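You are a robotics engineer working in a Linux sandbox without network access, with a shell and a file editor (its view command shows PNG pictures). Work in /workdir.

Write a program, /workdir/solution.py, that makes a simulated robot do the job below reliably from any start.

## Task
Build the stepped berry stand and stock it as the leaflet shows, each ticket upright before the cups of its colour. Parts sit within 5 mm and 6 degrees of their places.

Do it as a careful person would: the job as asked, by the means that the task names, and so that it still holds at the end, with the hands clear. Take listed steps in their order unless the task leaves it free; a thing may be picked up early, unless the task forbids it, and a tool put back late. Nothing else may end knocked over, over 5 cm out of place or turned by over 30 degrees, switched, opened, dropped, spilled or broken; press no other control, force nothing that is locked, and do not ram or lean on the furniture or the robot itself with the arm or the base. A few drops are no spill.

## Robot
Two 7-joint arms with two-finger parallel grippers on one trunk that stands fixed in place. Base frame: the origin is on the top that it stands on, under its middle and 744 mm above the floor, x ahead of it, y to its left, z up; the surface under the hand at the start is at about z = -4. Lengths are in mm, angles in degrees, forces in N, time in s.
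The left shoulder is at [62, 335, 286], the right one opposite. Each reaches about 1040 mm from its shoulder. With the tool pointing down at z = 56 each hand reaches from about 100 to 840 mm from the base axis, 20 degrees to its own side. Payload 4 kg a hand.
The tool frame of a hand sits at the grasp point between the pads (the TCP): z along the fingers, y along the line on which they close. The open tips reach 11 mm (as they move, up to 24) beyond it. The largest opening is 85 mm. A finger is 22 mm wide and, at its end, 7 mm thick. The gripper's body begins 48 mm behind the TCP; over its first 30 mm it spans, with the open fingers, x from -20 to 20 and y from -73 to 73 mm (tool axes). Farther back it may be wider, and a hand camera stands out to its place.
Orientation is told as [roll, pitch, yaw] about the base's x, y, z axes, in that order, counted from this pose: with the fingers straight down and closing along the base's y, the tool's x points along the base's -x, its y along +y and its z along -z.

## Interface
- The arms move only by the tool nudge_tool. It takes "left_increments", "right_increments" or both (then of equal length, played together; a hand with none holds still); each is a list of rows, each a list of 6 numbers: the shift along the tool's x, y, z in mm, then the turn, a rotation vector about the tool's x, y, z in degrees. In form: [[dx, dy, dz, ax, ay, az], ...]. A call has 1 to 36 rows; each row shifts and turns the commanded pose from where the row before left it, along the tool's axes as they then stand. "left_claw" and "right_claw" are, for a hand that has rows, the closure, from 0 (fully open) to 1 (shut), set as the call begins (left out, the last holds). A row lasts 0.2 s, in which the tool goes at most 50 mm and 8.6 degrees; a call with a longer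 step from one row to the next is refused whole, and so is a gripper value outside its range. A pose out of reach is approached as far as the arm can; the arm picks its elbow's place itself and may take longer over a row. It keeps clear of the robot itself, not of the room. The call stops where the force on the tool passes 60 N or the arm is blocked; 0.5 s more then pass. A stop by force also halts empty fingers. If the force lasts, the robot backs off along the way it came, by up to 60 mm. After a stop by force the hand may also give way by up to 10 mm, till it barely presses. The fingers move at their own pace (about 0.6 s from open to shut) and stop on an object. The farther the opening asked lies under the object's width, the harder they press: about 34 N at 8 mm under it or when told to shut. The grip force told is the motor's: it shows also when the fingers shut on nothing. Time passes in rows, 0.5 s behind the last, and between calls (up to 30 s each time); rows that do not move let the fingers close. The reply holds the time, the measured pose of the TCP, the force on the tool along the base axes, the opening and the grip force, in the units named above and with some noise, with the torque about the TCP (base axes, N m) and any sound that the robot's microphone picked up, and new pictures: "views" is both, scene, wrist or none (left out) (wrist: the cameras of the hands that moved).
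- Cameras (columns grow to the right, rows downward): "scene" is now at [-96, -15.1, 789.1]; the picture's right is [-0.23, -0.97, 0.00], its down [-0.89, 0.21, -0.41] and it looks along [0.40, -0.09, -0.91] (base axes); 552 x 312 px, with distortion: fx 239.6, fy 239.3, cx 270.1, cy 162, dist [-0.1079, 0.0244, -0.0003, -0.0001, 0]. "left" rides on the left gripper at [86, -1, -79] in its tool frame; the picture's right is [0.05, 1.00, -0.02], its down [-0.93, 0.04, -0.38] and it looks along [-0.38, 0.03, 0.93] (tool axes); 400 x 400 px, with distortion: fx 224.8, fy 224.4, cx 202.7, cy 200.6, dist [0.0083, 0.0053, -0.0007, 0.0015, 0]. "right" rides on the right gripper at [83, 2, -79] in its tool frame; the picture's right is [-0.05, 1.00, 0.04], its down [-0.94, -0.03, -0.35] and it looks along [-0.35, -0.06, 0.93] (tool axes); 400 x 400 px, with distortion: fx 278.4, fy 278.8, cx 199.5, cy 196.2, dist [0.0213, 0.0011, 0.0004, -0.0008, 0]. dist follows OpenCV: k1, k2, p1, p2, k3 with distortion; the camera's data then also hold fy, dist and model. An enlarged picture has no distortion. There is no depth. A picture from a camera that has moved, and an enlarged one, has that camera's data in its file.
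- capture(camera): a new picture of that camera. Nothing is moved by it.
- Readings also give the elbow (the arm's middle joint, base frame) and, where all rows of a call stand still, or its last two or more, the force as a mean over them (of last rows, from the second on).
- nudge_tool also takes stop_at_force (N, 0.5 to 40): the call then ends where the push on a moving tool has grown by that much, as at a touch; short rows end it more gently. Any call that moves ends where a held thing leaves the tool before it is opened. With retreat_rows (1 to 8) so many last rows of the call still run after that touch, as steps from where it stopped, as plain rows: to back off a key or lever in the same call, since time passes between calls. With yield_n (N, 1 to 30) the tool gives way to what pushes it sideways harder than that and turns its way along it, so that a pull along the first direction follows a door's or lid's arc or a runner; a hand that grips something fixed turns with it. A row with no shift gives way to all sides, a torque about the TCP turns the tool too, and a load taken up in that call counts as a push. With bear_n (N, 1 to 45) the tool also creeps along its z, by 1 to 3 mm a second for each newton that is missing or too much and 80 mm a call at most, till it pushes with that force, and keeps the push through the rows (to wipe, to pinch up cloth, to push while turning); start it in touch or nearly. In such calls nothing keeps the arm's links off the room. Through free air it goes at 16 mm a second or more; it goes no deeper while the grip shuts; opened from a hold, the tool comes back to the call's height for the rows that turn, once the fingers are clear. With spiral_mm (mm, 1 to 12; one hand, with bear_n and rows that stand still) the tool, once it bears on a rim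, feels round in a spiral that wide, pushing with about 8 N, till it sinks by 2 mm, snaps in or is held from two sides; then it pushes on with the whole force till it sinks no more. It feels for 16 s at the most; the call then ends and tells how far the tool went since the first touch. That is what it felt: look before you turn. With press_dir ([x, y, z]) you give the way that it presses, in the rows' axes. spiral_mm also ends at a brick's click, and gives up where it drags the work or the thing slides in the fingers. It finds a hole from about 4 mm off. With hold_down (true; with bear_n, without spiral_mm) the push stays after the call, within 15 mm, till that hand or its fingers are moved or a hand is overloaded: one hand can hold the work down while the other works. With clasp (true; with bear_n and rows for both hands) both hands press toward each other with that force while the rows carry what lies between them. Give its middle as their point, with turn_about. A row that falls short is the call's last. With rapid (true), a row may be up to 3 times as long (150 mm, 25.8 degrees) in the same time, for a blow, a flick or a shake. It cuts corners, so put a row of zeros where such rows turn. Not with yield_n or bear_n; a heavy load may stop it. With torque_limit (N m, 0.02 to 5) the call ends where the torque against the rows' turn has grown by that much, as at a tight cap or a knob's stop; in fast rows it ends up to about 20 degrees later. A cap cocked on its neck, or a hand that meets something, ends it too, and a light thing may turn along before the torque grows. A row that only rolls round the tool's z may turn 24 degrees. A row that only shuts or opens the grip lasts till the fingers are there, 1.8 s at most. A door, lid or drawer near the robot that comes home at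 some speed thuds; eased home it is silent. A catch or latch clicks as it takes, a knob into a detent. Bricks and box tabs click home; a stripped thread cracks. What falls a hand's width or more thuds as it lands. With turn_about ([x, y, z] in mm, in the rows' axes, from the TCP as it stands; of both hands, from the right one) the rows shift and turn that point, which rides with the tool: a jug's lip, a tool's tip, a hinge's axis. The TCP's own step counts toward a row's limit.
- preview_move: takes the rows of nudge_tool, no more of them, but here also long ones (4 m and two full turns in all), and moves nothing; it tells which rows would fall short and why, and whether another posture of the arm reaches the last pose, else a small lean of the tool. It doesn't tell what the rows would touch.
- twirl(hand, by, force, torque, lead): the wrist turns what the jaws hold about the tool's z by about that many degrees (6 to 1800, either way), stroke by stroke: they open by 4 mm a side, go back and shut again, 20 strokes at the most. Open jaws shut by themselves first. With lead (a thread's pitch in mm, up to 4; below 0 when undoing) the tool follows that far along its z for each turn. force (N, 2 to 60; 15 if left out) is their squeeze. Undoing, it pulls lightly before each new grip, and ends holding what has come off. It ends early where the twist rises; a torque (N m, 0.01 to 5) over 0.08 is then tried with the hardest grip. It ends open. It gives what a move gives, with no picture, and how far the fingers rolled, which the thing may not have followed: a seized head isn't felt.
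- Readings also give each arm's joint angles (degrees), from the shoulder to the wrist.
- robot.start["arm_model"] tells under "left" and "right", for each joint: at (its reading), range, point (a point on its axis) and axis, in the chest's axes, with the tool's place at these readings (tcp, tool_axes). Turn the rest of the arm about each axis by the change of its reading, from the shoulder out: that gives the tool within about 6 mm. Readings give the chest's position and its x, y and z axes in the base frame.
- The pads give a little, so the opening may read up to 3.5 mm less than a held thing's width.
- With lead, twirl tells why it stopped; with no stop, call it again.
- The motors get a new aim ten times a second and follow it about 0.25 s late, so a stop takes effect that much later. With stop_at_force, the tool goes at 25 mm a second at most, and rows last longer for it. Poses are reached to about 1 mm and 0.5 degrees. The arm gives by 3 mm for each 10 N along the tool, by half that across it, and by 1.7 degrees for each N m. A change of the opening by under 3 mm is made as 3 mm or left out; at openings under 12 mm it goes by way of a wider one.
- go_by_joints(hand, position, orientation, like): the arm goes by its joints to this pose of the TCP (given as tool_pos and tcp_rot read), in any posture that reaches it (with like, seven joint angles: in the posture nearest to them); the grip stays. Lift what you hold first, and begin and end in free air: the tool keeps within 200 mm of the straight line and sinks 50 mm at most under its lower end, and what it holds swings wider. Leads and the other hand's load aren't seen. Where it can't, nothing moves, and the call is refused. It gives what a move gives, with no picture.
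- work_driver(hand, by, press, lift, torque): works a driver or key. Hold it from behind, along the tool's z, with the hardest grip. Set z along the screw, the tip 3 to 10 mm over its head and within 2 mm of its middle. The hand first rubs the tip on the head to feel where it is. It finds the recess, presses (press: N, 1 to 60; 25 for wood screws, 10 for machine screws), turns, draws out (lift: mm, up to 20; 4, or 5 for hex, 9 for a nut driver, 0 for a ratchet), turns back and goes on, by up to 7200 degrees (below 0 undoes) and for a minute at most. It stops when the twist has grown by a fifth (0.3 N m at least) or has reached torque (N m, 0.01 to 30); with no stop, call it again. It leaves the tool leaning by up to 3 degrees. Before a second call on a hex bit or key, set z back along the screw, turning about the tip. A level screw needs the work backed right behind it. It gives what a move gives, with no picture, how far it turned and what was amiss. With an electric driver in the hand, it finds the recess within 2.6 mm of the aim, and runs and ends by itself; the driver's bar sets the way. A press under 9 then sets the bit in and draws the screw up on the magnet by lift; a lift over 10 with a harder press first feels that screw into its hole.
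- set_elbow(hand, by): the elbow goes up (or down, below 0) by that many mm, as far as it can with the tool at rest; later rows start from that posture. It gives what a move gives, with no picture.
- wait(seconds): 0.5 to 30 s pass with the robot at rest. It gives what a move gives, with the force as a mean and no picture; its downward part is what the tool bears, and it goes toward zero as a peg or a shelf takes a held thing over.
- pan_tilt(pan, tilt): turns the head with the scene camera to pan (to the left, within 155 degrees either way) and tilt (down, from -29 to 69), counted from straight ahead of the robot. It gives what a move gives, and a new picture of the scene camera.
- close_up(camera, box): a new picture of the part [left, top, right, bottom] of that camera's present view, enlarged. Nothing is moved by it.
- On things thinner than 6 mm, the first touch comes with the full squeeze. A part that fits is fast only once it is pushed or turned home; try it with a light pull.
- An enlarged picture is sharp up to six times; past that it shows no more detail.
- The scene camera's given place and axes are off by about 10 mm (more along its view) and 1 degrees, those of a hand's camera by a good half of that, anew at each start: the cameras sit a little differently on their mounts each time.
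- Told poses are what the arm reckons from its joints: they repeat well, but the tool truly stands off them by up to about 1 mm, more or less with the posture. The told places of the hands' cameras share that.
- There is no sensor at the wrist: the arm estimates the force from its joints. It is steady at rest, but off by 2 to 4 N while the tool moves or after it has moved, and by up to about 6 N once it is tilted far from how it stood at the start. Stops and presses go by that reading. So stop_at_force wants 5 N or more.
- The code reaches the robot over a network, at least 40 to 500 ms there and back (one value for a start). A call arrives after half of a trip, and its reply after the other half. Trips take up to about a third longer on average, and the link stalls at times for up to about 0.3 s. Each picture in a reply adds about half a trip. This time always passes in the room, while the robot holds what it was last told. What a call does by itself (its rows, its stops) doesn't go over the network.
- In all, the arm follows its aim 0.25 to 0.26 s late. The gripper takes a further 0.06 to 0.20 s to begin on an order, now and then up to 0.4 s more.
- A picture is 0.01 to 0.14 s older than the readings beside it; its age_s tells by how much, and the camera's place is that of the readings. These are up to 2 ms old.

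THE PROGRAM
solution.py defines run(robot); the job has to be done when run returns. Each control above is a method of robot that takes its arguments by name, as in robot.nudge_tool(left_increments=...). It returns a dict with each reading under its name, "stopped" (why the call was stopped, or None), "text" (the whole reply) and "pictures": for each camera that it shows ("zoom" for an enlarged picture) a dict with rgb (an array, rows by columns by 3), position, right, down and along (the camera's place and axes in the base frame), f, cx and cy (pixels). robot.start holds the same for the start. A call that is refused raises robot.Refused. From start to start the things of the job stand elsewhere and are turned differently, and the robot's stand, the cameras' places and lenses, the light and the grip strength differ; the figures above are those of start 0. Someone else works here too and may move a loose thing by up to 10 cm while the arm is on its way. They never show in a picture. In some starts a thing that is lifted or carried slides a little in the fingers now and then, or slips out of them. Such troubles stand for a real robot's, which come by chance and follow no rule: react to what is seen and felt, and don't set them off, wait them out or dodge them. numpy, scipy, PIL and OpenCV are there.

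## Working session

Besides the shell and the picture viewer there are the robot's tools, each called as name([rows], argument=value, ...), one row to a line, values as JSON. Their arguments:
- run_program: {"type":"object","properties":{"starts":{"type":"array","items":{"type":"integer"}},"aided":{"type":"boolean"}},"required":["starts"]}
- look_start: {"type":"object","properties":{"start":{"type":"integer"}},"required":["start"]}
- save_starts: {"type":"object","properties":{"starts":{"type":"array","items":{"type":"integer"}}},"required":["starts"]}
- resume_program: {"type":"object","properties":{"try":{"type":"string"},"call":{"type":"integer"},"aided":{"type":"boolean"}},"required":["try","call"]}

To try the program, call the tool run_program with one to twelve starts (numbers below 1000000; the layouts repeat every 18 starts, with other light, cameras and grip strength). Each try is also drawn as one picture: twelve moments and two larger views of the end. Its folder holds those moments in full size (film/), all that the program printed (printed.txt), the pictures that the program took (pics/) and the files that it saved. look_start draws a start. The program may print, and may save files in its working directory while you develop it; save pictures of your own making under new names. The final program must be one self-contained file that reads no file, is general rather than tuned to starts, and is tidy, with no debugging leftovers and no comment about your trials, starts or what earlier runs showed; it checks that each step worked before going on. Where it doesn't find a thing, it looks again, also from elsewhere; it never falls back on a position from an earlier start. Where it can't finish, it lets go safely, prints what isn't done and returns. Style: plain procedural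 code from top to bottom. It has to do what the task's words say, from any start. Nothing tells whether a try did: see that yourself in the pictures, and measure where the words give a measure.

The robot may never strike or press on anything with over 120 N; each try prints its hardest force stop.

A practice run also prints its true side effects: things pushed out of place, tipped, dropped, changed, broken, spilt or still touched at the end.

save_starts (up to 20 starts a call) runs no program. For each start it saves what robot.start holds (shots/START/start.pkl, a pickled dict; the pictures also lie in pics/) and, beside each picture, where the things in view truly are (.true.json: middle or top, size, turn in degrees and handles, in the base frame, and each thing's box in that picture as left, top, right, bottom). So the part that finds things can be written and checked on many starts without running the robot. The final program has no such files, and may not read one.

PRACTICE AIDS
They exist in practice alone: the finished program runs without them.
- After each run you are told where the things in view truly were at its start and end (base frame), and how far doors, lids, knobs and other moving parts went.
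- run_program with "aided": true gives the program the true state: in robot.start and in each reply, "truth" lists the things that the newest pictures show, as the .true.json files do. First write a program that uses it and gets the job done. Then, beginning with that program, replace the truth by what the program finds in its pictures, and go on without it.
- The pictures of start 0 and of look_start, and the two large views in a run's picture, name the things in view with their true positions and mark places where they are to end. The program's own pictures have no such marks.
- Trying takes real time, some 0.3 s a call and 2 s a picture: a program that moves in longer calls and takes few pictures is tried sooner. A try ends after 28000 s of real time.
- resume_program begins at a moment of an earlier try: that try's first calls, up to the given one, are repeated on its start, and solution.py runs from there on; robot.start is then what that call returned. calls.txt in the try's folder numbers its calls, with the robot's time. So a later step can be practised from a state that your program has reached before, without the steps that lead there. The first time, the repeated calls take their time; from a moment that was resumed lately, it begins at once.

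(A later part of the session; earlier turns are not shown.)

```bash
cd /workdir && cat src/40_act.py; sed -n 1,110p src/50_find.py; cat /tmp/rp.py
```

```text
# ---------------------------------------------------------------- moving

def call(w, control, **arguments):
    try:
        reply = getattr(w.robot, control)(**arguments)
    except w.robot.Refused as refusal:
        raise Refusal(f"{control} was refused: {refusal}") from None
    if "left_tool_pos" in reply:
        w.reading = reply
        for hand, thing in w.held.items():
            if thing:
                thing.pose = tool_of(w, hand) @ w.hold[hand]
    return reply


def tool_of(w, hand):
    roll, pitch, yaw = w.reading[hand + "_tcp_rot"]
    return shift(*w.reading[hand + "_tool_pos"]) @ turn(Z, yaw) @ turn(Y, pitch) @ turn(X, roll) @ DOWN


def joints_of(w, hand):
    return np.array(w.reading[hand + "_joint angles"])


def nudge(w, hand, rows, opening=None, **options):
    if opening is not None:
        options[hand + "_claw"] = float(np.clip(1 - opening / 85, 0, 1))
    return call(w, "nudge_tool", **{hand + "_increments": np.asarray(rows, float).tolist()}, **options)


def set_fingers(w, hand, opening):
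    return nudge(w, hand, np.zeros((3, 6)), opening)[hand + "_width"]


def grip_force(w, hand):
    """The fingers' force; a small one is lost in the noise of a single reading."""
    forces = [w.reading[hand + "_grip_force"]]
    while len(forces) < (8 if max(forces) > 0.24 else 3) and forces[0] < 2.5:
        forces.append(call(w, "wait", seconds=0.5)[hand + "_grip_force"])
    return np.mean(forces)


def rows_between(start, goal, pace):
    distance, angle = gap(start, goal)
    count = min(34, int(max(distance / pace, angle / min(8.0, pace))) + 1)
    poses = np.array([between(start, goal, i / count) for i in range(count + 1)])
    steps = inverse(poses[:-1]) @ poses[1:]
    return np.c_[steps[:, :3, 3], rotation_vector(steps)]


def glide(w, hand, goal, pace=25, opening=None):
    """Moves the tool along a straight line and lets it settle."""
    reply = nudge(w, hand, np.vstack([rows_between(tool_of(w, hand), goal, pace), np.zeros((1, 6))]), opening)
    distance, angle = gap(tool_of(w, hand), goal)
    if reply["stopped"] or distance > 8 or angle > 3:
        raise Trouble(reply["stopped"] or f"the {hand} hand fell short")


def feel(w, hand, goal, pace, force=8):
    """Moves the tool along a straight line until it touches something; tells whether it did."""
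    rows = np.vstack([rows_between(tool_of(w, hand), goal, pace), np.zeros((1, 6))])
    return bool(nudge(w, hand, rows, stop_at_force=force)["stopped"])


def carried_balls(w, hand):
    blocks = hand_blocks(w.reading[hand + "_width"])
    if w.held[hand]:
        blocks = np.vstack([blocks, moved(w.held[hand].blocks, w.hold[hand], w.scale)])
    return beads(blocks, 14)


def posture_room(w, hand, joints):
    """Clearance of the whole arm with its load; the limbs need more of it than the hand."""
    skip = [w.held[hand]]
    return np.minimum(hand_room(w, hand, chain(w.arms[hand], joints)[0], carried_balls(w, hand), skip),
                      limb_room(w, hand, joints, skip) - 5)


def route(w, hand, goal, detour):
    """Postures to pass on a clear way to the goal posture, or None; a detour goes in shorter legs."""
    arm, start = w.arms[hand], joints_of(w, hand)
    ends = np.array([start, goal])
    end_tools, end_room = chain(arm, ends)[0], np.minimum(posture_room(w, hand, ends), 25)
    nodes = [ends]
    for way in (np.array([Z, Z]), unit(Z - 2 * end_tools[:, :3, 2])):
        joints = ends
        for rise in (50, 100, 150, 200):
            tools = end_tools.copy()
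            tools[:, :3, 3] += rise * way
            joints, reached = follow(arm, joints, tools)
            nodes.append(joints[reached])
    for share in (0, 0.33, 0.67, 1):
        first, *_, last = start + (goal - start) * share
        nodes += [[[first * keep, lean, 0, bend, 0, 180 - lean - bend, last]]
                  for keep in (1, 0.6) for lean, bend in ((-12, 115), (8, 100), (3, 86), (25, 70))]
    scatter = w.random.normal(size=(40, 7)) * [30, 20, 30, 20, 20, 25, 40]
    nodes.append((start + goal) / 2 + scatter + [0, -10, 0, -10, 0, 10, 0])
    for spread in (8, 16, 28) if detour else ():
        nodes.append(w.random.normal(start + (goal - start) * np.linspace(-2, 3, 70).clip(0, 1)[:, None], spread))
    nodes = np.vstack(nodes)
    usable = (joint_room(arm, nodes) > 3) & (posture_room(w, hand, nodes) > end_room.min() - 2)
    nodes = nodes[(np.arange(len(nodes)) < 2) | usable]
    costs = np.abs(nodes[:, None] - nodes).max(-1) + 0.3 * length(nodes[:, None] - nodes) + 25
    if detour:
        costs *= w.random.uniform(1, 2, costs.shape) * costs / 100
        costs[0, 1] = costs[1, 0] = np.inf
    checked = set()
    for _ in range(900 if detour else 300):
        before = dijkstra(costs, indices=1, return_predecessors=True)[1]
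        if before[0] < 0:
            break
        path = [0]
        while path[-1] != 1:
            path.append(before[path[-1]])
        legs = [leg for leg in zip(path, path[1:]) if leg not in checked]
        if not legs:
            return nodes[path[1:]]
        for a, b in legs:
            joints = np.linspace(nodes[a], nodes[b], int(length(nodes[a] - nodes[b]) / 3) + 8)
            tools = chain(arm, joints)[0]
            away = length(tools[:, None, :3, 3] - end_tools[:, :3, 3])
            checked.add((a, b))
            if (posture_room(w, hand, joints) < np.minimum((end_room - 3 + away / 10).min(1), 22)).any():
                costs[a, b] = costs[b, a] = np.inf
    return None


def travel(w, hand, goal):
    """Takes the arm to a posture, by a detour if there is no plain way or the robot refuses it."""
    if np.abs(joints_of(w, hand) - goal).max() < 1.5:
        return
    for detour in (False, True, True, True):
        way = route(w, hand, goal, detour)
        if way is None:
            continue
        try:
            for joints in way:
                tool = chain(w.arms[hand], joints)[0][0]
                angles = Rotation.from_matrix((tool @ DOWN)[:3, :3]).as_euler("xyz", degrees=True)
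                reply = call(w, "go_by_joints", hand=hand, position=tool[:3, 3].tolist(), orientation=angles.tolist(),
                             like=joints.tolist())
                if reply["stopped"] or gap(tool_of(w, hand), tool)[0] > 10:
                    raise Trouble(reply["stopped"] or f"the {hand} arm fell short")
        except Refusal:
            print("REFUSED", joints_of(w, hand), joints)  # DEV
            continue
        call(w, "wait", seconds=0.5)
        return
    raise Trouble(f"there is no clear way for the {hand} arm")


def best_postures(w, hand, paths, skip=()):
    """For each row of tool poses, the best posture in which to begin it and its cost (infinite if there is none)."""
    arm, swivels = w.arms[hand], np.array([0, 14, -14, 28, -28, 44, -44, 60, -60, 80, -80])
    poses = np.repeat(paths, len(swivels), 0)
    first, usable = postures(arm, poses[:, 0], np.tile(swivels, len(paths)))
    cost = np.where(usable, np.tile((swivels / 60) ** 2, len(paths)) + (first[:, 0] / 115) ** 6, np.inf)
    joints, worst, reserve = first.copy(), np.zeros(len(first)), 2 * (w.held[hand] is None)
    for i in range(paths.shape[1]):
        alive = np.flatnonzero(np.isfinite(cost))
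        if not len(alive):
            break
        joints[alive], reached = follow(arm, joints[alive], poses[alive, i])
        slack, room = joint_room(arm, joints[alive]), limb_room(w, hand, joints[alive], skip)
        cost[alive[~reached | (slack < 1 + reserve) | (room < 10 + reserve)]] = np.inf
        strain = (np.maximum(1 - slack / 16, 0) ** 2 + np.maximum(1 - room / 50, 0) ** 2
                  + 0.3 * np.maximum(1 - np.abs(joints[alive, 5]) / 20, 0) ** 2)
        worst[alive] = np.maximum(worst[alive], 5 * strain)
    cost = (cost + worst).reshape(len(paths), -1)
    return first.reshape(len(paths), -1, 7)[np.arange(len(paths)), cost.argmin(1)], cost.min(1)


def visit(w, hand, tools, costs=0.0):
    """Takes the tool to whichever of the poses suits the arm best."""
    joints, strain = best_postures(w, hand, tools[:, None], [w.held[hand]])
    strain += costs + np.abs(joints - joints_of(w, hand)).max(1) / 200
    strain[hand_room(w, hand, tools, carried_balls(w, hand), [w.held[hand]]) < 22] = np.inf
    if not np.isfinite(strain.min()):
        raise Trouble(f"the {hand} hand cannot get there")
    travel(w, hand, joints[strain.argmin()])


def back_off(w, hand):
    """Raises the hand a little, as far as that goes."""
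    tool = tool_of(w, hand)
    if tool[2, 3] < 200:
        nudge(w, hand, rows_between(tool, shift(z=LIFT) @ tool, 15))


# ---------------------------------------------------------------- taking pictures

def camera_pose(picture):
    pose = shift(*picture["position"])
    pose[:3, :3] = Rotation.from_matrix(np.c_[picture["right"], picture["down"], picture["along"]]).as_matrix()
    return pose


def snap(w, camera, box=None):
    """An undistorted view, white balanced, with the robot's shape at that moment, less the camera's own housing."""
    box = [int(value) for value in ([0, 0, *w.cameras[camera]["size"]] if box is None else box)]
    picture = call(w, "close_up", camera=camera, box=box)["pictures"]["zoom"]
    pose, robot = camera_pose(picture), np.vstack([arm_blocks(w, "left"), arm_blocks(w, "right"), mast_blocks()[:-1]])
    return SimpleNamespace(camera=camera, pose=pose, focal=picture["f"], middle=np.r_[picture["cx"], picture["cy"]],
                           image=(picture["rgb"] * w.balance[camera]).astype(np.float32), maps={},
                           robot=robot[block_distances(pose[:3, 3], robot) > 25])


def snap_at(w, camera, points):
    """An enlarged view that frames the points as far as the camera sees them."""
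    data = w.cameras[camera]
    pose = w.head if camera == "scene" else tool_of(w, camera) @ w.mount[camera]
    seen = apply(inverse(pose @ twist(w.correction[camera])), points)
    flat = np.clip(seen[:, :2] / np.maximum(seen[:, 2:], 1), -1.5, 1.5)
    radius = (flat ** 2).sum(1, keepdims=True)
    size, (first, second) = data["size"], data.get("dist", (0, 0))[:2]
    pixels = np.clip(flat * (1 + first * radius + second * radius ** 2) * data["f"] + [data["cx"], data["cy"]], 0, size)
    span = size * np.clip((np.ptp(pixels, axis=0) / size).max(), 0.22, 1)
    corner = np.clip((pixels.min(0) + pixels.max(0) - span) / 2, 0, size - span)
    return snap(w, camera, np.r_[corner, corner + span])


def turn_head(w, pan, tilt):
    w.head = camera_pose(call(w, "pan_tilt", pan=float(pan), tilt=float(tilt))["pictures"]["scene"])


def stitched(tiles):
    """One view from enlarged views that were taken from the same place."""
    focal = tiles[0].focal
    middle = np.max([tile.middle * focal / tile.focal for tile in tiles], 0)
    size = middle + np.max([(tile.image.shape[1::-1] - tile.middle) * focal / tile.focal for tile in tiles], 0)
    total = 0
    for tile in tiles:
        zoom = focal / tile.focal
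        weight = np.outer(*[np.hanning(count) for count in tile.image.shape[:2]])[..., None] ** 2 + 1e-6
        total += cv2.warpAffine((np.dstack([tile.image, np.ones_like(weight)]) * weight).astype(np.float32),
                                np.c_[zoom * np.eye(2), middle - zoom * tile.middle], tuple(size.astype(int)))
    return varied(tiles[0], middle=middle, image=total[..., :3] / np.maximum(total[..., 3:], 1e-12))


def panorama(w):
    size = w.cameras["scene"]["size"]
    corners = [np.array([x, y]) for y in (0, 0.32, 0.64) for x in (0, 0.32, 0.64)]
    return stitched([snap(w, "scene", np.r_[corner * size, (corner + 0.36) * size]) for corner in corners])


# ---------------------------------------------------------------- finding things

def grid(low, high, step, level):
    lines = np.arange(low[0], high[0], step), np.arange(low[1], high[1], step), level
    return np.stack(np.meshgrid(*lines), -1).reshape(-1, 3)


def open_to(w, view, points):
    """Which points are in the picture and not behind the robot."""
    return in_picture(view, project(lens_of(w, view), points)) & ~hidden(points, eye_of(w, view), view.robot, 0)


def table_colour(w, view):
    """The commonest nearly neutral colour at the table's level."""
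    points = grid([0, -500], [700, 500], 8, w.table)
    colours = sample(cv2.blur(view.image, (5, 5)), project(lens_of(w, view), points[open_to(w, view, points)]))
    logs = np.log(np.vstack([colours, np.full(3, np.median(view.image))]) + 4)
    cast = np.zeros(2)
    for share in (60, 50, 40):
        away = length(np.diff(logs) - cast)
        common = np.median(logs[away <= np.percentile(away, share)], 0)
        cast = np.diff(common)
    return np.exp(common) - 4


def balanced(w, view):
    """Sets the camera's white balance from this view."""
    table = table_colour(w, view)
    w.balance[view.camera] = w.balance[view.camera] * table.mean() / table
    view.image = (view.image * table.mean() / table).astype(np.float32)
    return view


def pixels_per_mm(w, view):
    return view.focal / max(1.2 * eye_of(w, view)[2], 150)


def paint_map(w, view, paint):
    """1 where the view shows the paint, with lettering and small gaps filled in, and 0 elsewhere."""
    if paint not in view.maps:
        soft = cv2.GaussianBlur(view.image, (0, 0), 1.0)
        red, green, blue = cv2.split(np.log(soft + 4))
        hue, saturation = bearing(red - green, green - blue), np.hypot(red - green, green - blue)
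        if paint == "white":
            mask = (saturation < 0.16) & (soft.mean(-1) > 1.15 * table_colour(w, view).mean())
        else:
            middle, leeway, least = PAINTS[paint]
            mask = (np.abs(wrap(hue - middle)) < leeway) & (saturation > least)
        size = 2 * round(4 * pixels_per_mm(w, view)) + 1
        disc = cv2.getStructuringElement(cv2.MORPH_ELLIPSE, (size, size))
        mask = cv2.medianBlur(mask.astype(np.uint8), 3)
        view.maps[paint] = cv2.morphologyEx(mask, cv2.MORPH_CLOSE, disc).astype(np.float32)
    return view.maps[paint]


def outline_scores(matrix, eye, image, edges, places, reach):
    """For each place, how well the image steps up across the edges when they are shifted there."""
    which, edge_of = np.nonzero(((eye - places) @ edges[:, 6:9].T > (edges[:, :3] * edges[:, 6:9]).sum(1))
                                & ((eye - places) @ edges[:, 9:12].T <= (edges[:, :3] * edges[:, 9:12]).sum(1)))
    pixels, inward = edge_pixels(matrix, np.c_[places[which] + edges[edge_of, :3], edges[edge_of, 3:6]])
    inside, outside = sample(image, pixels + reach * inward), sample(image, pixels - reach * inward)
    rise = ((inside - outside) * edges[edge_of, 12:]).sum(1) / ((inside + outside).mean(1) / 2 + 15)
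    total = np.bincount(which, np.tanh(np.maximum(rise, 0) / 0.15), len(places))
    return total / (np.bincount(which, None, len(places)) + 1)


def search(w, view, thing, places, turns, step, count, least):
    """The poses, made of a place and a turn, in which the thing's outline matches the view best.

    At least that share of its spots has to show its paint; with none asked for, the thing is near its known pose.
    """
    matrix, eye = lens_of(w, view), eye_of(w, view)
    reach = 0.5 * step * pixels_per_mm(w, view) + 0.5
    soft = cv2.GaussianBlur(view.image, (0, 0), 0.6 * reach)
    paint = cv2.GaussianBlur(paint_map(w, view, thing.paint), (0, 0), 0.6 * reach)
    edges = w.random.permutation(thing.edges[thing.edges[:, 2] >= thing.sunk])[:2000 if thing.kind == "cup" else 300]
    if least:
        middle = middle_of(w, thing, turns[0])[2] * Z
        places = places[sample(cv2.dilate(paint, np.ones((15, 15))), project(matrix, places + middle)) > 0.5]
        places = places[open_to(w, view, places + middle)]
    else:
        edges = visible_edges(w, view, thing, thing.pose)
    found = []
    for turned in turns:
        spots, near = apply(sized(turned, w.scale), thing.spots), places
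        for some, needed in ((spots[::len(spots) // 3], 0.6 * least), (spots, least)):
            score = sample(paint, project(matrix, near[:, None] + some)).mean(1) * bool(least)
            near, score = near[score >= needed], score[score >= needed]
        for i in range(0, len(near), 1000):
            outline = moved_edges(edges, turned, w.scale)
            score[i:i + 1000] += outline_scores(matrix, eye, soft, outline, near[i:i + 1000], reach)
        found += [(score[i], shift(*near[i]) @ turned) for i in np.argsort(-score)[:40 * count - 39]]
    best = []
    for _, pose in sorted(found, key=lambda pair: -pair[0]):
        if all(length(pose[:3, 3] - other[:3, 3]) > 2.5 * step for other in best):
            best.append(pose)
            if len(best) == count:
                break
    return best


def refine(w, views, thing, pose, spread, reaches, axes=np.eye(4)):
    """The thing's pose fitted to the views, and the share of its outline that they show.

    The spread holds the leeway along and about the given axes.
    """
    support = 0.0
    for stage in (reaches[:-1], reaches[-2:]):
        sights = [(view, edges) for view in views if len(edges := visible_edges(w, view, thing, pose)) > 11]
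        if not sights:
import sys,json; sys.path.insert(0,'/workdir/dev')
from off import *
import pc
def cleanview(w,r,n,hand):
    f=pc.table('/workdir/runs/'+r)[n]; p=json.load(open(f[:-4]+'.json')); rgb=cv2.imread(f)[...,::-1]
    pose=camera_pose(p); tool=pose@inverse(w.mount[hand])
    robot=moved(hand_blocks(43),tool); robot=robot[block_distances(pose[:3,3],robot)>25]
    return SimpleNamespace(camera=hand,pose=pose,focal=p['f'],middle=np.r_[p['cx'],p['cy']],image=(rgb*w.balance[hand]).astype(np.float32),maps={},robot=robot,tool=tool)
```

```bash
cd /workdir && cat src/60_survey.py; ls runs | tail -22; ls /tmp/*.py | tr '\n' ' '; nproc
```

```text
# ---------------------------------------------------------------- getting to know the table

def look_at(w, hand, point, distance, spin=None, lean=0.0):
    """A view of the point from a hand's camera, with the tool turned about as wished."""
    spins, leans = (values.ravel() for values in np.meshgrid(np.arange(-180, 180, 15), np.arange(-40, 41, 10)))
    tools = turn(Z, spins) @ turn(Y, leans) @ DOWN
    tools[:, :3, 3] = point - tools[:, :3, :3] @ apply(w.mount[hand], distance * Z)
    visit(w, hand, tools, ((leans - lean) / 15) ** 2 + (0 if spin is None else (wrap(spins - spin) / 30) ** 2))
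    return varied(snap(w, hand), tool=tool_of(w, hand))


def close_views(w, point, distance, stances):
    """Views of the point from the nearer hand, for each spin (from the arm's direction) and lean within its reach."""
    hand, views = HANDS[bool(point[1] < 0)], []
    facing = bearing(*(point - w.arms[hand].shoulder)[:2]) + 180
    for spin, lean in stances:
        try:
            travel(w, other_hand(hand), PARKED)
            views.append(look_at(w, hand, point, distance, None if spin is None else facing + spin, lean))
        except Trouble as trouble:
            print(f"One view is left out: {trouble}.")
            back_off(w, hand)
    return views


def plinth_views(w, hand):
    """Views of the plinth from several sides and at several slants."""
    middle = w.plinth.pose[:3, 3]
    facing = bearing(*(middle - w.arms[hand].shoulder)[:2]) + 180
    views = []
    for spin, lean, distance, aside in ((-90, -15, 390, 0), (-45, 20, 330, 0), (0, 0, 460, 110), (0, 0, 290, 0),
                                        (0, 0, 400, -110), (45, 20, 400, 0), (90, -15, 340, 0)):
        try:
            views.append(look_at(w, hand, middle + apply(turn(Z, facing), aside * Y), distance, facing + spin, lean))
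        except Trouble as trouble:
            print(f"One view of the plinth is left out: {trouble}.")
            back_off(w, hand)
    if len(views) < 3:
        raise Trouble(f"the {hand} camera could not be calibrated")
    table = np.median([table_colour(w, view) for view in views], 0)
    w.balance[hand] = w.balance[hand] * table.mean() / table
    return views


def pad_edges(w, view):
    """Samples of the open pads' outlines that a hand's view shows."""
    edges = np.vstack([edge(a, b, Z, Z, -BRIGHT, length(b - a) / 8)
                       for sign in (-1, 1) for a, b in np.array(PAD)[:, ::-sign] * [1, sign, 1]])
    return edges[in_picture(view, project(lens_of(w, view) @ view.tool, edges[:, :3]), 5)]


def calibrate(w, views):
    """Fits the cameras' mountings together with the plinth's place, height and size.

    Each arm may misjudge the plinth's place a little. Its finger pads pin its camera down for work at close range.
    """
    hand = [6, 6, 6, 0.6, 0.6, 0.6, 0.3] + 3 * [0.7] + 3 * [0.1]
    spread = np.r_[hand, hand, 10, 10, 15, 1, 1, 1, 0.3, 6 * [0.01], 15, 15, 8, 1.5, 0.04]
    pose, scale, total = w.plinth.pose, w.scale, np.zeros(len(spread))

    def placed(v):
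        return pose @ twist([*v[39:42], 0, 0, v[42]]), scale * (1 + v[43])

    def matrices(v):
        (plinth, size), own = placed(v), dict(zip(CAMERAS, v[:39].reshape(3, 13)))
        return ([lens(view, own[view.camera]) @ sized(plinth @ twist(own[view.camera][7:]), size) for view in views]
                + [lens(view, own[view.camera]) @ view.tool for view, _ in pads])

    for stage, reaches in enumerate(([30, 24, 18, 12, 8, 5], [8, 5], [5, 3, 2, 2, 2])):
        pads = [(view, pad_edges(w, view)) for view in views if stage and view.camera in HANDS]
        sights = [(view, visible_edges(w, view, w.plinth, w.plinth.pose)) for view in views]
        total, _, shares = fit(sights + pads, matrices, spread, reaches, total)
        w.correction = dict(zip(CAMERAS, total[:39].reshape(3, 13)[:, :7]))
        w.plinth.pose, w.scale = placed(total)
    print("calibrated", w.correction, shares, w.plinth.pose[:3, 3], yaw_of(w.plinth.pose), w.scale * 288)  # DEV
    w.table, shares = w.plinth.pose[2, 3], shares[:len(views)]
    if shares.min() < 0.5 or shares.mean() < 0.75:
        raise Trouble("the views of the plinth do not agree")


def patrol(w, view, near):
    """Points from which to look the table over: first those near the given one and hidden in the scene view."""
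    points = apply(w.top.frame, grid(np.add(w.top.low, [100, 120]), w.top.high, 240, 0))
    points = points[~hidden(points, eye_of(w, view), w.room["leaflet"], 0)]
    shown = [open_to(w, view, point + circle(0, 0, 0, 80)).mean() for point in points]
    return points[np.argsort(shown + length(points - near) / 400)]


def find_parts(w, view):
    """Finds the parts in a scene view, and with the hands' cameras where that fails."""
    missing = find_missing(w, view)
    kin = [thing.pose[:3, 3] for thing in w.things if thing.pose is not None and thing.kind in " ".join(missing)]
    for point in patrol(w, view, np.mean(kin or [np.zeros(3)], 0)):
        for close in close_views(w, point, 460, [(None, 0)] if missing else []):
            missing = find_missing(w, close)
            print("looked", point, missing)  # DEV


def read_leaflet(w):
    """The colours of the three columns, left to right, from the leaflet's last panel."""
    panel = grid([LEAFLET.width * 0.16, 0], [LEAFLET.width * 0.5, LEAFLET.height * 0.32], 1, 0)
    points = apply(w.leaflet, panel)
    for attempt in range(3):
        close = close_views(w, points.mean(0), 300 + 60 * attempt, [(None, 0)] if attempt else [])
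        view = close[0] if close else snap_at(w, "scene", points)
        shown = ~hidden(points, eye_of(w, view), part_blocks(w, ()), 4)
        pixels, across = project(lens_of(w, view), points), (panel[:, 0] - panel[0, 0]).round().astype(int)
        paints = {colour: sample(paint_map(w, view, colour), pixels) * shown for colour in COLOURS}
        counts = {colour: ndimage.uniform_filter1d(np.bincount(across, paints[colour]), 11) for colour in COLOURS}
        order = sorted(counts, key=lambda colour: counts[colour].argmax())
        pitches = np.diff([counts[colour].argmax() for colour in order])
        print("leaflet", order, pitches, [c.max() for c in counts.values()])  # DEV
        if min(count.max() for count in counts.values()) > 12 and pitches.min() > 0.6 * pitches.max():
            return order
    raise Trouble("the leaflet could not be read")


def measure_strength(w, hand):
    """Shuts the empty fingers a few times; the highest force counts."""
    for opening in (20, 20, 85):
        w.strength = max(w.strength, nudge(w, hand, np.zeros((8, 6)), 0)[hand + "_grip_force"])
        print("strength", w.reading[hand + "_grip_force"])  # DEV
        set_fingers(w, hand, opening)


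def begin_afresh(w):
    """Nothing is known but that the robot stands on the table; the hands keep high above it."""
    w.correction, w.table, w.scale = dict.fromkeys(CAMERAS, np.zeros(7)), -4.0, 1.0
    w.room = {"unseen": block([-400, -1500, 0], [1500, 1500, 130])}
    w.plinth = new_thing("plinth")
    w.things = [w.plinth] + [new_thing(kind) for kind in 3 * ["tread"] + 2 * ["side"]]
    w.things += [new_thing(kind, colour=colour) for kind in 3 * ["cup"] + ["ticket"] for colour in COLOURS]


def survey(w):
    """Measures the room and the cameras, finds the parts and reads the leaflet; tells whether that worked."""
    for pan, tilt in ((0, 58), (-14, 54), (14, 54), (0, 48), (0, 64)):
        begin_afresh(w)
        try:
            clear_hands(w)
            turn_head(w, pan, tilt)
            views = [balanced(w, panorama(w))]
            turns = turn(Z, np.arange(0, 360, 4))
            w.plinth.pose, w.scale = find_and_size(w, views[0], w.plinth, [100, -480], [620, 480], turns)
            find_room(w, views[0])
            for hand in HANDS:
                measure_strength(w, hand)
                views += plinth_views(w, hand)
                travel(w, hand, PARKED)
            calibrate(w, views)
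            w.plinth.anchor = w.plinth.pose
            find_room(w, views[0])
            find_parts(w, views[0])
            w.columns = read_leaflet(w)
            del w.room["unseen"]
            return True
        except Trouble as trouble:
            print(f"Looking again: {trouble}.")
    return False


064_start1007
064_start1008
064_start1009
064_start1010
064_start1011
065_start1011
066_start1002
067_start123457
067_start2002
067_start2003
067_start2004
067_start2005
067_start2006
067_start2007
067_start31418
067_start47111
067_start500004
067_start777779
067_start88213
068_start123457
068_start2003
068_start2007
/tmp/a.py /tmp/cal.py /tmp/e.py /tmp/k.py /tmp/m.py /tmp/p.py /tmp/r.py /tmp/r2.py /tmp/r3.py /tmp/rp.py /tmp/t.py /tmp/t1.py /tmp/t2.py /tmp/t3.py /tmp/t4.py /tmp/t5.py /tmp/t6.py /tmp/t7.py /tmp/tk.py 2
```

```bash
cd /workdir && sed -n 110,200p src/50_find.py; grep -n "def part_blocks" -A8 src/*.py; grep -n "def misfit" -A10 src/*.py; cat /tmp/m.py; cat dev/x_load.py dev/x_first.py dev/h.sh dev/blk.sh
```

```text
        if not sights:
            return pose, 0.0
        middle = shift(*middle_of(w, thing, pose)) @ axes
        before = np.array([lens_of(w, view) @ middle for view, _ in sights])
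        after = sized(inverse(middle) @ pose, w.scale)
        values, _, shares = fit(sights, lambda v: before @ twist(v) @ after, spread, stage)
        pose = middle @ twist(values) @ inverse(middle) @ pose
        support = np.average(shares, weights=[len(edges) for _, edges in sights])
    return pose, support


def painted(w, views, thing, pose):
    """Share of the thing's spots that show its paint; those behind other parts or on the robot's mast cannot."""
    shown, blocks = [0.7], np.vstack([part_blocks(w, [thing]), swollen(mast_blocks()[1:-1], 14)])
    for view in views:
        spots = apply(sized(pose, w.scale), thing.spots)
        spots = spots[open_to(w, view, spots)]
        paint = sample(paint_map(w, view, thing.paint), project(lens_of(w, view), spots))
        shown += list(paint * ~hidden(spots, eye_of(w, view), blocks, -3))
    return np.mean(shown)


def settle(w, views, thing, start, spread, axes=np.eye(4)):
    reach = int(np.clip(max(spread[:2]) * views[0].focal / length(eye_of(w, views[0]) - start[:3, 3]), 4, 12))
    return refine(w, views, thing, start, spread, [reach, reach] + [reach, 7, 5] * (spread is ANYHOW) + [3, 2, 2], axes)


def best_match(w, views, thing, starts, spread):
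    """The best of the fits from several starting poses, and the trust that its outline and paint deserve."""
    fits = [settle(w, views, thing, start, spread) for start in starts]
    fits = [(pose, support * min(1.0, painted(w, views, thing, pose) / 0.65) - 0.08 * (tilt_of(pose) > 110))
            for pose, support in fits]
    return max(fits, key=lambda pair: pair[1], default=(None, 0.0))


def locate(w, view, thing, spread, axes=np.eye(4)):
    """Pose and support of a thing that stands within a few spreads of where it is expected."""
    middle = shift(*middle_of(w, thing, thing.pose)) @ axes
    axis = np.argmax(spread[3:])
    angles = np.linspace(-3, 3, 6 * int(np.ceil(spread[3 + axis] / 4)) + 1) * spread[3 + axis]
    turns = middle @ turn(np.eye(3)[axis], angles) @ inverse(middle) @ thing.pose
    steps = [np.arange(-round(1.5 * reach), round(1.5 * reach) + 1) * 2.5 * (reach > 1) for reach in spread[:3]]
    places = np.unique(np.stack(np.meshgrid(*steps), -1).reshape(-1, 3), axis=0) @ axes[:3, :3].T
    expected = refine(w, [view], thing, thing.pose, spread, [4, 3, 2, 2], axes)
    starts = [thing.pose] + search(w, view, thing, places, turns, 2.5, 3, 0.0)
    best = max((settle(w, [view], thing, start, spread, axes) for start in starts), key=lambda pair: pair[1])
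    return best if best[1] > expected[1] + 0.06 else expected


def find_and_size(w, view, thing, low, high, turns):
    """Pose and scale of a large thing whose size is known only roughly."""
    places = grid(low, high, 10, w.table + np.arange(-90, 91, 36))
    starts = search(w, view, thing, places, turns, 13, 4, 0.7)
    pose, trust = best_match(w, [view], thing, starts, [13, 13, 30, 0.2, 0.2, 5])
    if trust < 0.6:
        raise Trouble(f"the {thing.name} was not found")
    eye = eye_of(w, view)
    factor = (eye[2] - w.table) / (eye[2] - pose[2, 3])
    return shift(*(factor - 1) * (pose[:3, 3] - eye)) @ pose, factor * w.scale


def table_edge(w, view, frame, outward, across, sense):
    """How far along the frame's x the table ends: where the brightness steps up (sense 1) or down (-1) along a line."""
    points = apply(frame, np.stack(np.meshgrid(outward, across, 0), -1).reshape(-1, 3))
    level = np.log(sample(view.image, project(lens_of(w, view), points)).mean(1) + 8)
    clear = open_to(w, view, points) & ~hidden(points + 9 * Z, eye_of(w, view), surroundings(w), 6) & (level > 2.2)
    level, clear = level.reshape(len(across), -1), clear.reshape(len(across), -1)
    clear = clear[:, 6:] & clear[:, :-6]
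    steps = np.tanh(sense * (level[:, 6:] - level[:, :-6]) / 0.25) * clear
    return outward[3 + np.argmax(steps.sum(0) / (clear.sum(0) + 0.3 * len(across)))]


def find_room(w, view):
    """Finds the leaflet, the walls behind it and on the right, and the next table on the left."""
    plain = varied(w, scale=1.0, room={})
    leaflet = new_thing("leaflet")
    turns = turn(Z, np.arange(-118, -61, 2)) @ turn(X, LEAFLET.slope)
    pose, size = find_and_size(plain, view, leaflet, [380, -450], [800, 450], turns)
    frame = shift(*pose[:3, 3]) @ turn(Z, yaw_of(pose) + 90)
    plain.room["leaflet"] = moved(leaflet.blocks, pose, size)
    back = table_edge(plain, view, frame, np.arange(110, 400, 3), np.arange(-500, 600, 10), 1)
    right = table_edge(plain, view, frame @ turn(Z, -90), np.arange(240, 900, 3), np.arange(-500, back, 8), 1)
    left = table_edge(plain, view, frame @ turn(Z, 90), np.arange(240, 1100, 3), np.arange(-back, 500, 8), -1)
    walls = [block([back - 15, -1500, 0], [back + 300, 1500, 1500]),
             block([-1500, -right - 300, 0], [back, 15 - right, 1500]),
             block([-900, left + 50, 0], [back, left + 900, 230])]
    w.room.update(leaflet=swollen(plain.room["leaflet"], 6), walls=moved(walls, frame))
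    w.leaflet = sized(pose, size)
    w.top = SimpleNamespace(frame=frame, low=[-700, 10 - right], high=[back, left])


src/25_clear.py:44:def part_blocks(w, skip):
src/25_clear.py-45-    return np.vstack([np.empty((0, 16))] + [moved(t.blocks, t.pose, w.scale) for t in w.things
src/25_clear.py-46-                                            if t.pose is not None and not any(t is other for other in skip)])
src/25_clear.py-47-
src/25_clear.py-48-
src/25_clear.py-49-def surroundings(w, skip=()):
src/25_clear.py-50-    return np.vstack([block([-400, -1500, -500], [1500, 1500, w.table]), *w.room.values(), part_blocks(w, skip)])
src/25_clear.py-51-
src/25_clear.py-52-
src/20_shapes.py:190:def misfit(thing, pose, target):
src/20_shapes.py-191-    """Distance and angle of a thing from the target, its likenesses allowed for."""
src/20_shapes.py-192-    distance, angle = min(gap(pose, target @ likeness) for likeness in likenesses(thing))
src/20_shapes.py-193-    return distance, tilt_of(inverse(target) @ pose) if thing.kind == "cup" else angle
src/20_shapes.py-194-
src/20_shapes.py-195-
src/20_shapes.py-196-# ---------------------------------------------------------------- shape of the robot
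src/20_shapes.py-197-
src/20_shapes.py-198-def tip_reach(opening):
src/20_shapes.py-199-    """How far the finger tips stand out beyond the tool's middle."""
src/20_shapes.py-200-    return 24 - 57 * (1 - np.sqrt(1 - ((opening / 2 - 6) / 57) ** 2))
import sys; sys.path.insert(0,'/workdir')
import numpy as np
from solution import PLINTH as P, SIDE as S, TREAD as T, CUP, TICKET
# plinth; 2 sides; 3 treads; 3 red cups; red ticket; 3 blue cups; blue ticket; 2 green cups   (x y z yaw)
D={1000:"374 -105 16 -78;412 -228 64 12;359 22 64 12;453 -88 114 102;319 -117 48 -78;386 -102 81 -78;371 -28 112;436 -13 145;303 -42 79;247 -53 42 -78;453 -88 145;387 -102 112;320 -116 79;265 -129 42 102;402 -177 112;468 -163 145",
1001:"374 52 16 -93;379 -68 60 -3;392 171 60 -3;450 48 107 -93;386 51 76 -93;322 55 46 87;391 123 106;326 127 75;454 119 137;272 129 40 87;321 56 75;385 53 106;449 48 137;269 59 40 -93;317 -15 75;445 -24 137",
1002:"335 50 10 -105;315 -72 56 -15;377 166 56 -15;345 47 72 75;282 64 41 -104;409 31 104 -104;363 118 103;301 135 71;427 102 134;249 148 35 75;409 32 134;283 64 71;344 48 103;231 79 35 -104;327 -24 103;264 -7 71",
1003:"400 -39 11 -88;414 -159 55 2;407 81 55 2;410 -38 71 -88;474 -37 102 92;347 -41 40 -88;345 32 70;409 33 101;471 34 132;293 29 35 92;409 -39 101;348 -40 70;475 -35 132;296 -43 35 92;476 -107 132;349 -112 70",
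1004:"228 125 17 -5;350 126 62 85;107 146 62 86;234 200 109 -5;228 136 78 175;223 72 47 175;157 142 108;162 206 139;150 78 77;147 25 41 -5;228 136 108;234 199 139;223 71 77;218 19 41 175;306 194 139;300 130 108",
1005:"346 -192 13 -89;360 -326 62 1;356 -58 62 1;358 -192 80 -89;287 -193 46 -89;429 -190 115 91;285 -113 79;427 -112 148;358 -111 113;228 -114 40 -90;430 -190 148;359 -193 113;286 -193 79;227 -194 40 -89;431 -272 148;288 -272 79",
1006:"370 -91 14 -98;397 26 58 -8;364 -210 58 -8;444 -101 104 -98;380 -92 74 -98;318 -83 43 -98;454 -31 134;327 -13 72;391 -22 103;277 -5 37 -98;382 -92 103;444 -101 134;316 -84 72;267 -77 38 -98;307 -154 72;371 -162 103",
1007:"403 43 15 174;271 45 64 -96;534 19 64 -96;395 -37 115 -6;403 33 81 174;409 102 47 174;488 94 80;474 -45 148;482 26 114;494 151 41 -5;408 102 80;396 -36 148;402 32 114;415 159 41 -6;324 40 114;316 -31 148",
1008:"284 -54 13 79;296 72 60 169;249 -176 60 169;207 -39 109 -101;273 -52 77 -101;338 -65 44 -101;192 -113 140;324 -139 75;258 -126 108;380 -148 38 -100;206 -40 140;272 -53 108;338 -65 75;393 -75 38 -101;352 10 75;221 34 140",
1009:"324 -140 7 13;436 -105 51 103;208 -155 51 103;309 -69 96 -168;322 -130 66 -168;335 -191 36 13;267 -206 65;255 -145 95;242 -84 125;279 -257 31 -167;309 -69 125;336 -190 65;322 -131 95;346 -241 31 13;404 -175 65;389 -115 95",
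1010:"351 -73 7 -94;371 50 54 -4;352 -198 54 -4;428 -79 102 85;362 -73 70 -94;295 -69 38 -94;368 1 101;302 6 69;435 -4 133;246 10 32 86;429 -80 133;360 -74 101;296 -68 69;241 -64 33 86;291 -143 69;357 -147 101",
1011:"305 -252 14 178;172 -259 63 -92;437 -269 63 -92;302 -334 115 -2;305 -264 81 178;308 -193 46 178;385 -267 113;380 -338 147;387 -196 79;388 -140 40 178;309 -193 79;303 -335 147;306 -264 113;311 -136 40 178;228 -261 113;229 -191 79"}
rows=[(P.groove_y+(i-1)*S.run,P.groove_floor+S.low+i*S.rise) for i in range(3)]
z0=P.rail_top/2
cup=lambda c:[(c*T.pitch,y,z+T.pocket_floor+CUP.height/2-z0) for y,z in rows]
tk=lambda c:[(c*P.pitch,P.rail_y,P.slot_floor+TICKET.height/2-z0)]
seats=2*[[(i*P.groove_x,P.groove_y,P.groove_floor+(S.low+2*S.rise+S.peg_height)/2-z0) for i in(-1,1)]]+3*[[(0,y,z+T.height/2-z0) for y,z in rows]]+3*[cup(-1)]+[tk(-1)]+3*[cup(0)]+[tk(0)]+2*[cup(1)]
for k,s in D.items():
    v=[list(map(float,x.split())) for x in s.split(';')]; a=np.radians(v[0][3]); R=np.array([[np.cos(a),np.sin(a),0],[-np.sin(a),np.cos(a),0],[0,0,1]])
    loc=[R@(np.array(x[:3])-v[0][:3]) for x in v[1:]]; sc=np.linalg.norm(loc[0]-loc[1])/2/P.groove_x
    e=[np.linalg.norm(np.array(st)*sc-l,axis=1).min() for l,st in zip(loc,seats)]
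    ang=[abs((x[3]-v[0][3]-90+180)%360-180) if i<2 else abs((x[3]-v[0][3]+90)%180-90) for i,x in enumerate(v[1:]) if len(x)>3]
    print(k,'scale %.3f worst %.1f mm, %d deg'%(sc,max(e),max(ang)))
import glob, json
def loaded_world(robot):
    best, fresh = None, new_world(robot)
    for r in [r for r in glob.glob('/workdir/runs/04[3]_*') + glob.glob('/workdir/runs/0[5-9]*') if glob.glob(r + '/w0*.pkl') and glob.glob(r + '/film.png')] + ['/workdir/runs/020_start1', '/workdir/runs/020_start3', '/workdir/runs/035_start74', '/workdir/runs/035_start72']:
        w = SimpleNamespace(**pickle.load(open(sorted(glob.glob(r + '/w0*.pkl'))[0], 'rb')))
        e = length(w.mount['left'][:3, 3] - fresh.mount['left'][:3, 3])
        if best is None or e < best[0]: best = (e, w, r)
    w = best[1]
    if best[0] > 0.25: return None
    for k in ('robot', 'reading', 'arms', 'head', 'cameras', 'mount', 'held', 'hold', 'grasp', 'random', 'stand_lost', 'squeeze'): setattr(w, k, getattr(fresh, k))
    w.things = [varied(new_thing(t.kind, t.pose, t.colour), sunk=t.sunk, rack=getattr(t, 'rack', None)) for t in w.things]; w.plinth = w.things[0]
    print(best[2], round(best[0], 1), w.strength)
    return w
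def rec(**k):
    with open('rec.txt', 'a') as f: f.write(json.dumps({a: round(float(b), 2) if not isinstance(b, str) else b for a, b in k.items()}) + '\n')
def each_cup(w, depth=16, leans=(0, 12, -12)):
    cups = [t for t in w.things if t.kind == 'cup']; last = 'right'; s = w.scale
    clear_hands(w)
    for i, cup in enumerate(cups):
        opts = []
        for l in leans:
            g = new_grip(s * (CUP.rim - 1) * Z, 2 * s * CUP.rim_radius, depth, np.eye(4), l, 0)
            opts += [(best_approach(w, h, cup, cup.pose @ likenesses(cup) @ g.pose, g.width + 15, True), h, g) for h in HANDS]
        (c, tool, joints), hand, g = min(opts, key=lambda o: o[0][0] + o[2].cost + 2 * (o[1] != last))
        if c == np.inf: continue
        last = hand
        try:
            travel(w, other_hand(hand), PARKED); travel(w, hand, joints)
            rel = shift(*-cup.pose[:3, 3]) @ tool
            check_loose(w, snap(w, hand), cup)
            glide(w, hand, shift(z=30) @ shift(*cup.pose[:3, 3]) @ rel, 10, g.width + 12)
            yield i, hand, cup, rel
        except Trouble as e:
            print('T', e)
        set_fingers(w, hand, g.width + 12); back_off(w, hand)
def any_world(robot):
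    w = loaded_world(robot)
    if w is None:
        w = new_world(robot); survey(w); checkpoint(w)
    return w
_open_steps = open_steps
def run(robot):
    w = new_world(robot); survey(w)
    global open_steps
    open_steps = lambda w: [s for s in _open_steps(w) if s[0] in ('side', 'tread')]
    builtins.print(build(w))
#!/bin/bash
cd /workdir
grep -E "Trying again|LOST|SOUND|GLIDE|REFUSED|EXAMINE|^The |^Not done|^On |DROP|SKIP| cost |wedge|== call" runs/$1/log.txt | sed 's/array//g; s/ *match.*LOST.*/L/; s/LOST.*/L/; s/GLIDE.*/GLIDE/; s/the //g; s/EXAMINE/EX/; s/is not where it was/notwhere/; s/fingers met something beside/met/; s/  */ /g; s/ clock.*//; s/Trying again: /T:/; s/\.[0-9]*\([] ]\)/\1/g' | cut -c1-${2:-110} | tr '\n' '|' | sed 's/== call/\n@/g'
#!/bin/bash
awk -v n="$2" '/^== call/{p=($3==n)} p' /workdir/runs/$1/log.txt | sed 's/  */ /g; s/\(\.[0-9]\)[0-9]*\([] ]\)/\1\2/g' | grep -v "^ trace" | cut -c1-${3:-100}
```

```bash
cd /workdir && grep -l "cup slipped" runs/*/log.txt | wc -l; grep -H "match.*LOST" runs/0[4-6]*/log.txt | cut -c1-70 | head -40; cat /tmp/t7.py | head -40; grep -n "def unit" -A3 src/10_geom.py; grep -l "cups.pkl" /tmp/*.py
```

```text
12
runs/043_start79/log.txt:  match 0.13LOST []
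runs/060_start125/log.txt:  match 0.05LOST []
runs/061_start110/log.txt:  match 0.15LOST []
runs/061_start110/log.txt:  match 0.09LOST [('cranberry cup', [510.0, 
runs/061_start110/log.txt:  match 0.14LOST [('cranberry cup', [554.0, 
runs/061_start110/log.txt:  match 0.11LOST [('cranberry cup', [554.0, 
runs/061_start110/log.txt:  match 0.17LOST [('cranberry cup', [554.0, 
runs/061_start110/log.txt:  match 0.09LOST [('cranberry cup', [554.0, 
runs/061_start114/log.txt:  match 0.15LOST [('cranberry cup', [279.0, 
runs/061_start114/log.txt:  match 0.04LOST [('cranberry cup', [454.0, 
runs/061_start114/log.txt:  match 0.08LOST [('cranberry cup', [454.0, 
runs/061_start114/log.txt:  match 0.1LOST [('cranberry cup', [454.0, -
runs/061_start114/log.txt:  match 0.17LOST [('cranberry cup', [454.0, 
runs/061_start114/log.txt:  match 0.07LOST [('cranberry cup', [475.0, 
runs/061_start114/log.txt:  match 0.12LOST [('cranberry cup', [475.0, 
runs/061_start114/log.txt:  match 0.19LOST [('cranberry cup', [475.0, 
runs/061_start120/log.txt:  match 0.08LOST [('cranberry cup', [286.0, 
runs/061_start120/log.txt:  match 0.2LOST [('cranberry cup', [290.0, 6
runs/061_start120/log.txt:  match 0.16LOST [('cranberry cup', [290.0, 
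runs/061_start120/log.txt:  match 0.19LOST [('cranberry cup', [290.0, 
runs/061_start120/log.txt:  match 0.13LOST [('cranberry cup', [290.0, 
runs/061_start120/log.txt:  match 0.09LOST [('cranberry cup', [290.0, 
runs/061_start120/log.txt:  match 0.24LOST [('cranberry cup', [290.0, 
runs/061_start120/log.txt:  match 0.11LOST [('cranberry cup', [294.0, 
runs/061_start120/log.txt:  match 0.05LOST [('cranberry cup', [288.0, 
runs/061_start125/log.txt:  match 0.04LOST [('cranberry cup', [373.0, 
runs/061_start125/log.txt:  match 0.15LOST []
runs/061_start125/log.txt:  match 0.17LOST [('blueberry cup', [336.0, 
runs/062_start115/log.txt:  match 0.17LOST []
runs/062_start115/log.txt:  match 0.09LOST [('blueberry cup', [151.0, 
runs/062_start115/log.txt:  match 0.02LOST [('blueberry cup', [541.0, 
runs/062_start119/log.txt:  match 0.12LOST [('blueberry cup', [203.0, 
runs/062_start119/log.txt:  match 0.04LOST []
runs/062_start119/log.txt:  match 0.08LOST [('gooseberry cup', [500.0,
runs/062_start124/log.txt:  match 0.16LOST [('cranberry cup', [324.0, 
runs/062_start124/log.txt:  match 0.08LOST [('cranberry cup', [313.0, 
runs/062_start124/log.txt:  match 0.07LOST [('gooseberry cup', [272.0,
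runs/062_start81/log.txt:  match 0.04LOST [('cranberry cup', [537.0, -
runs/062_start81/log.txt:  match 0.08LOST [('blueberry cup', [323.0, -
runs/062_start81/log.txt:  match 0.03LOST []
import glob,re
for f in sorted(glob.glob('runs/0[2-5]*/log.txt')):
    sol=open(f.replace('log.txt','solution.py')).read()
    if sol.count('def run(')>1: continue
    B=open(f).read().split('== call ')[1:]; first=set()
    for i,b in enumerate(B):
        if re.search('slipped out|left the tool',b):
            m=re.findall(r'^(\w+ cup|\w+ ticket) \w+ cost.*lean (\d+) \[(.*)\]',b,re.M)
            if not m or m[-1][0] in first: continue
            first.add(m[-1][0])
            st=re.search(r'\] (\w+) stopped: [^\n]*left the tool',b)
            ex=re.search(r'EXAMINE.*',''.join(B[i+1:i+3]))
            held=re.findall(r'held \[.*\] ([\d.]+) ([\d.]+)',b)
            print(f[5:-8],b.split()[0],m[-1][0],[round(float(x)) for x in m[-1][2].split()][:2],st and st[1],len(held),held[-1:] ,ex and re.sub(r'\s+|array','',ex[0][8:]).split('(',1)[-1][:40])
43:def unit(vectors):
44-    return vectors / np.maximum(length(vectors), 1e-9)[..., None]
45-
46-
/tmp/tk.py
```

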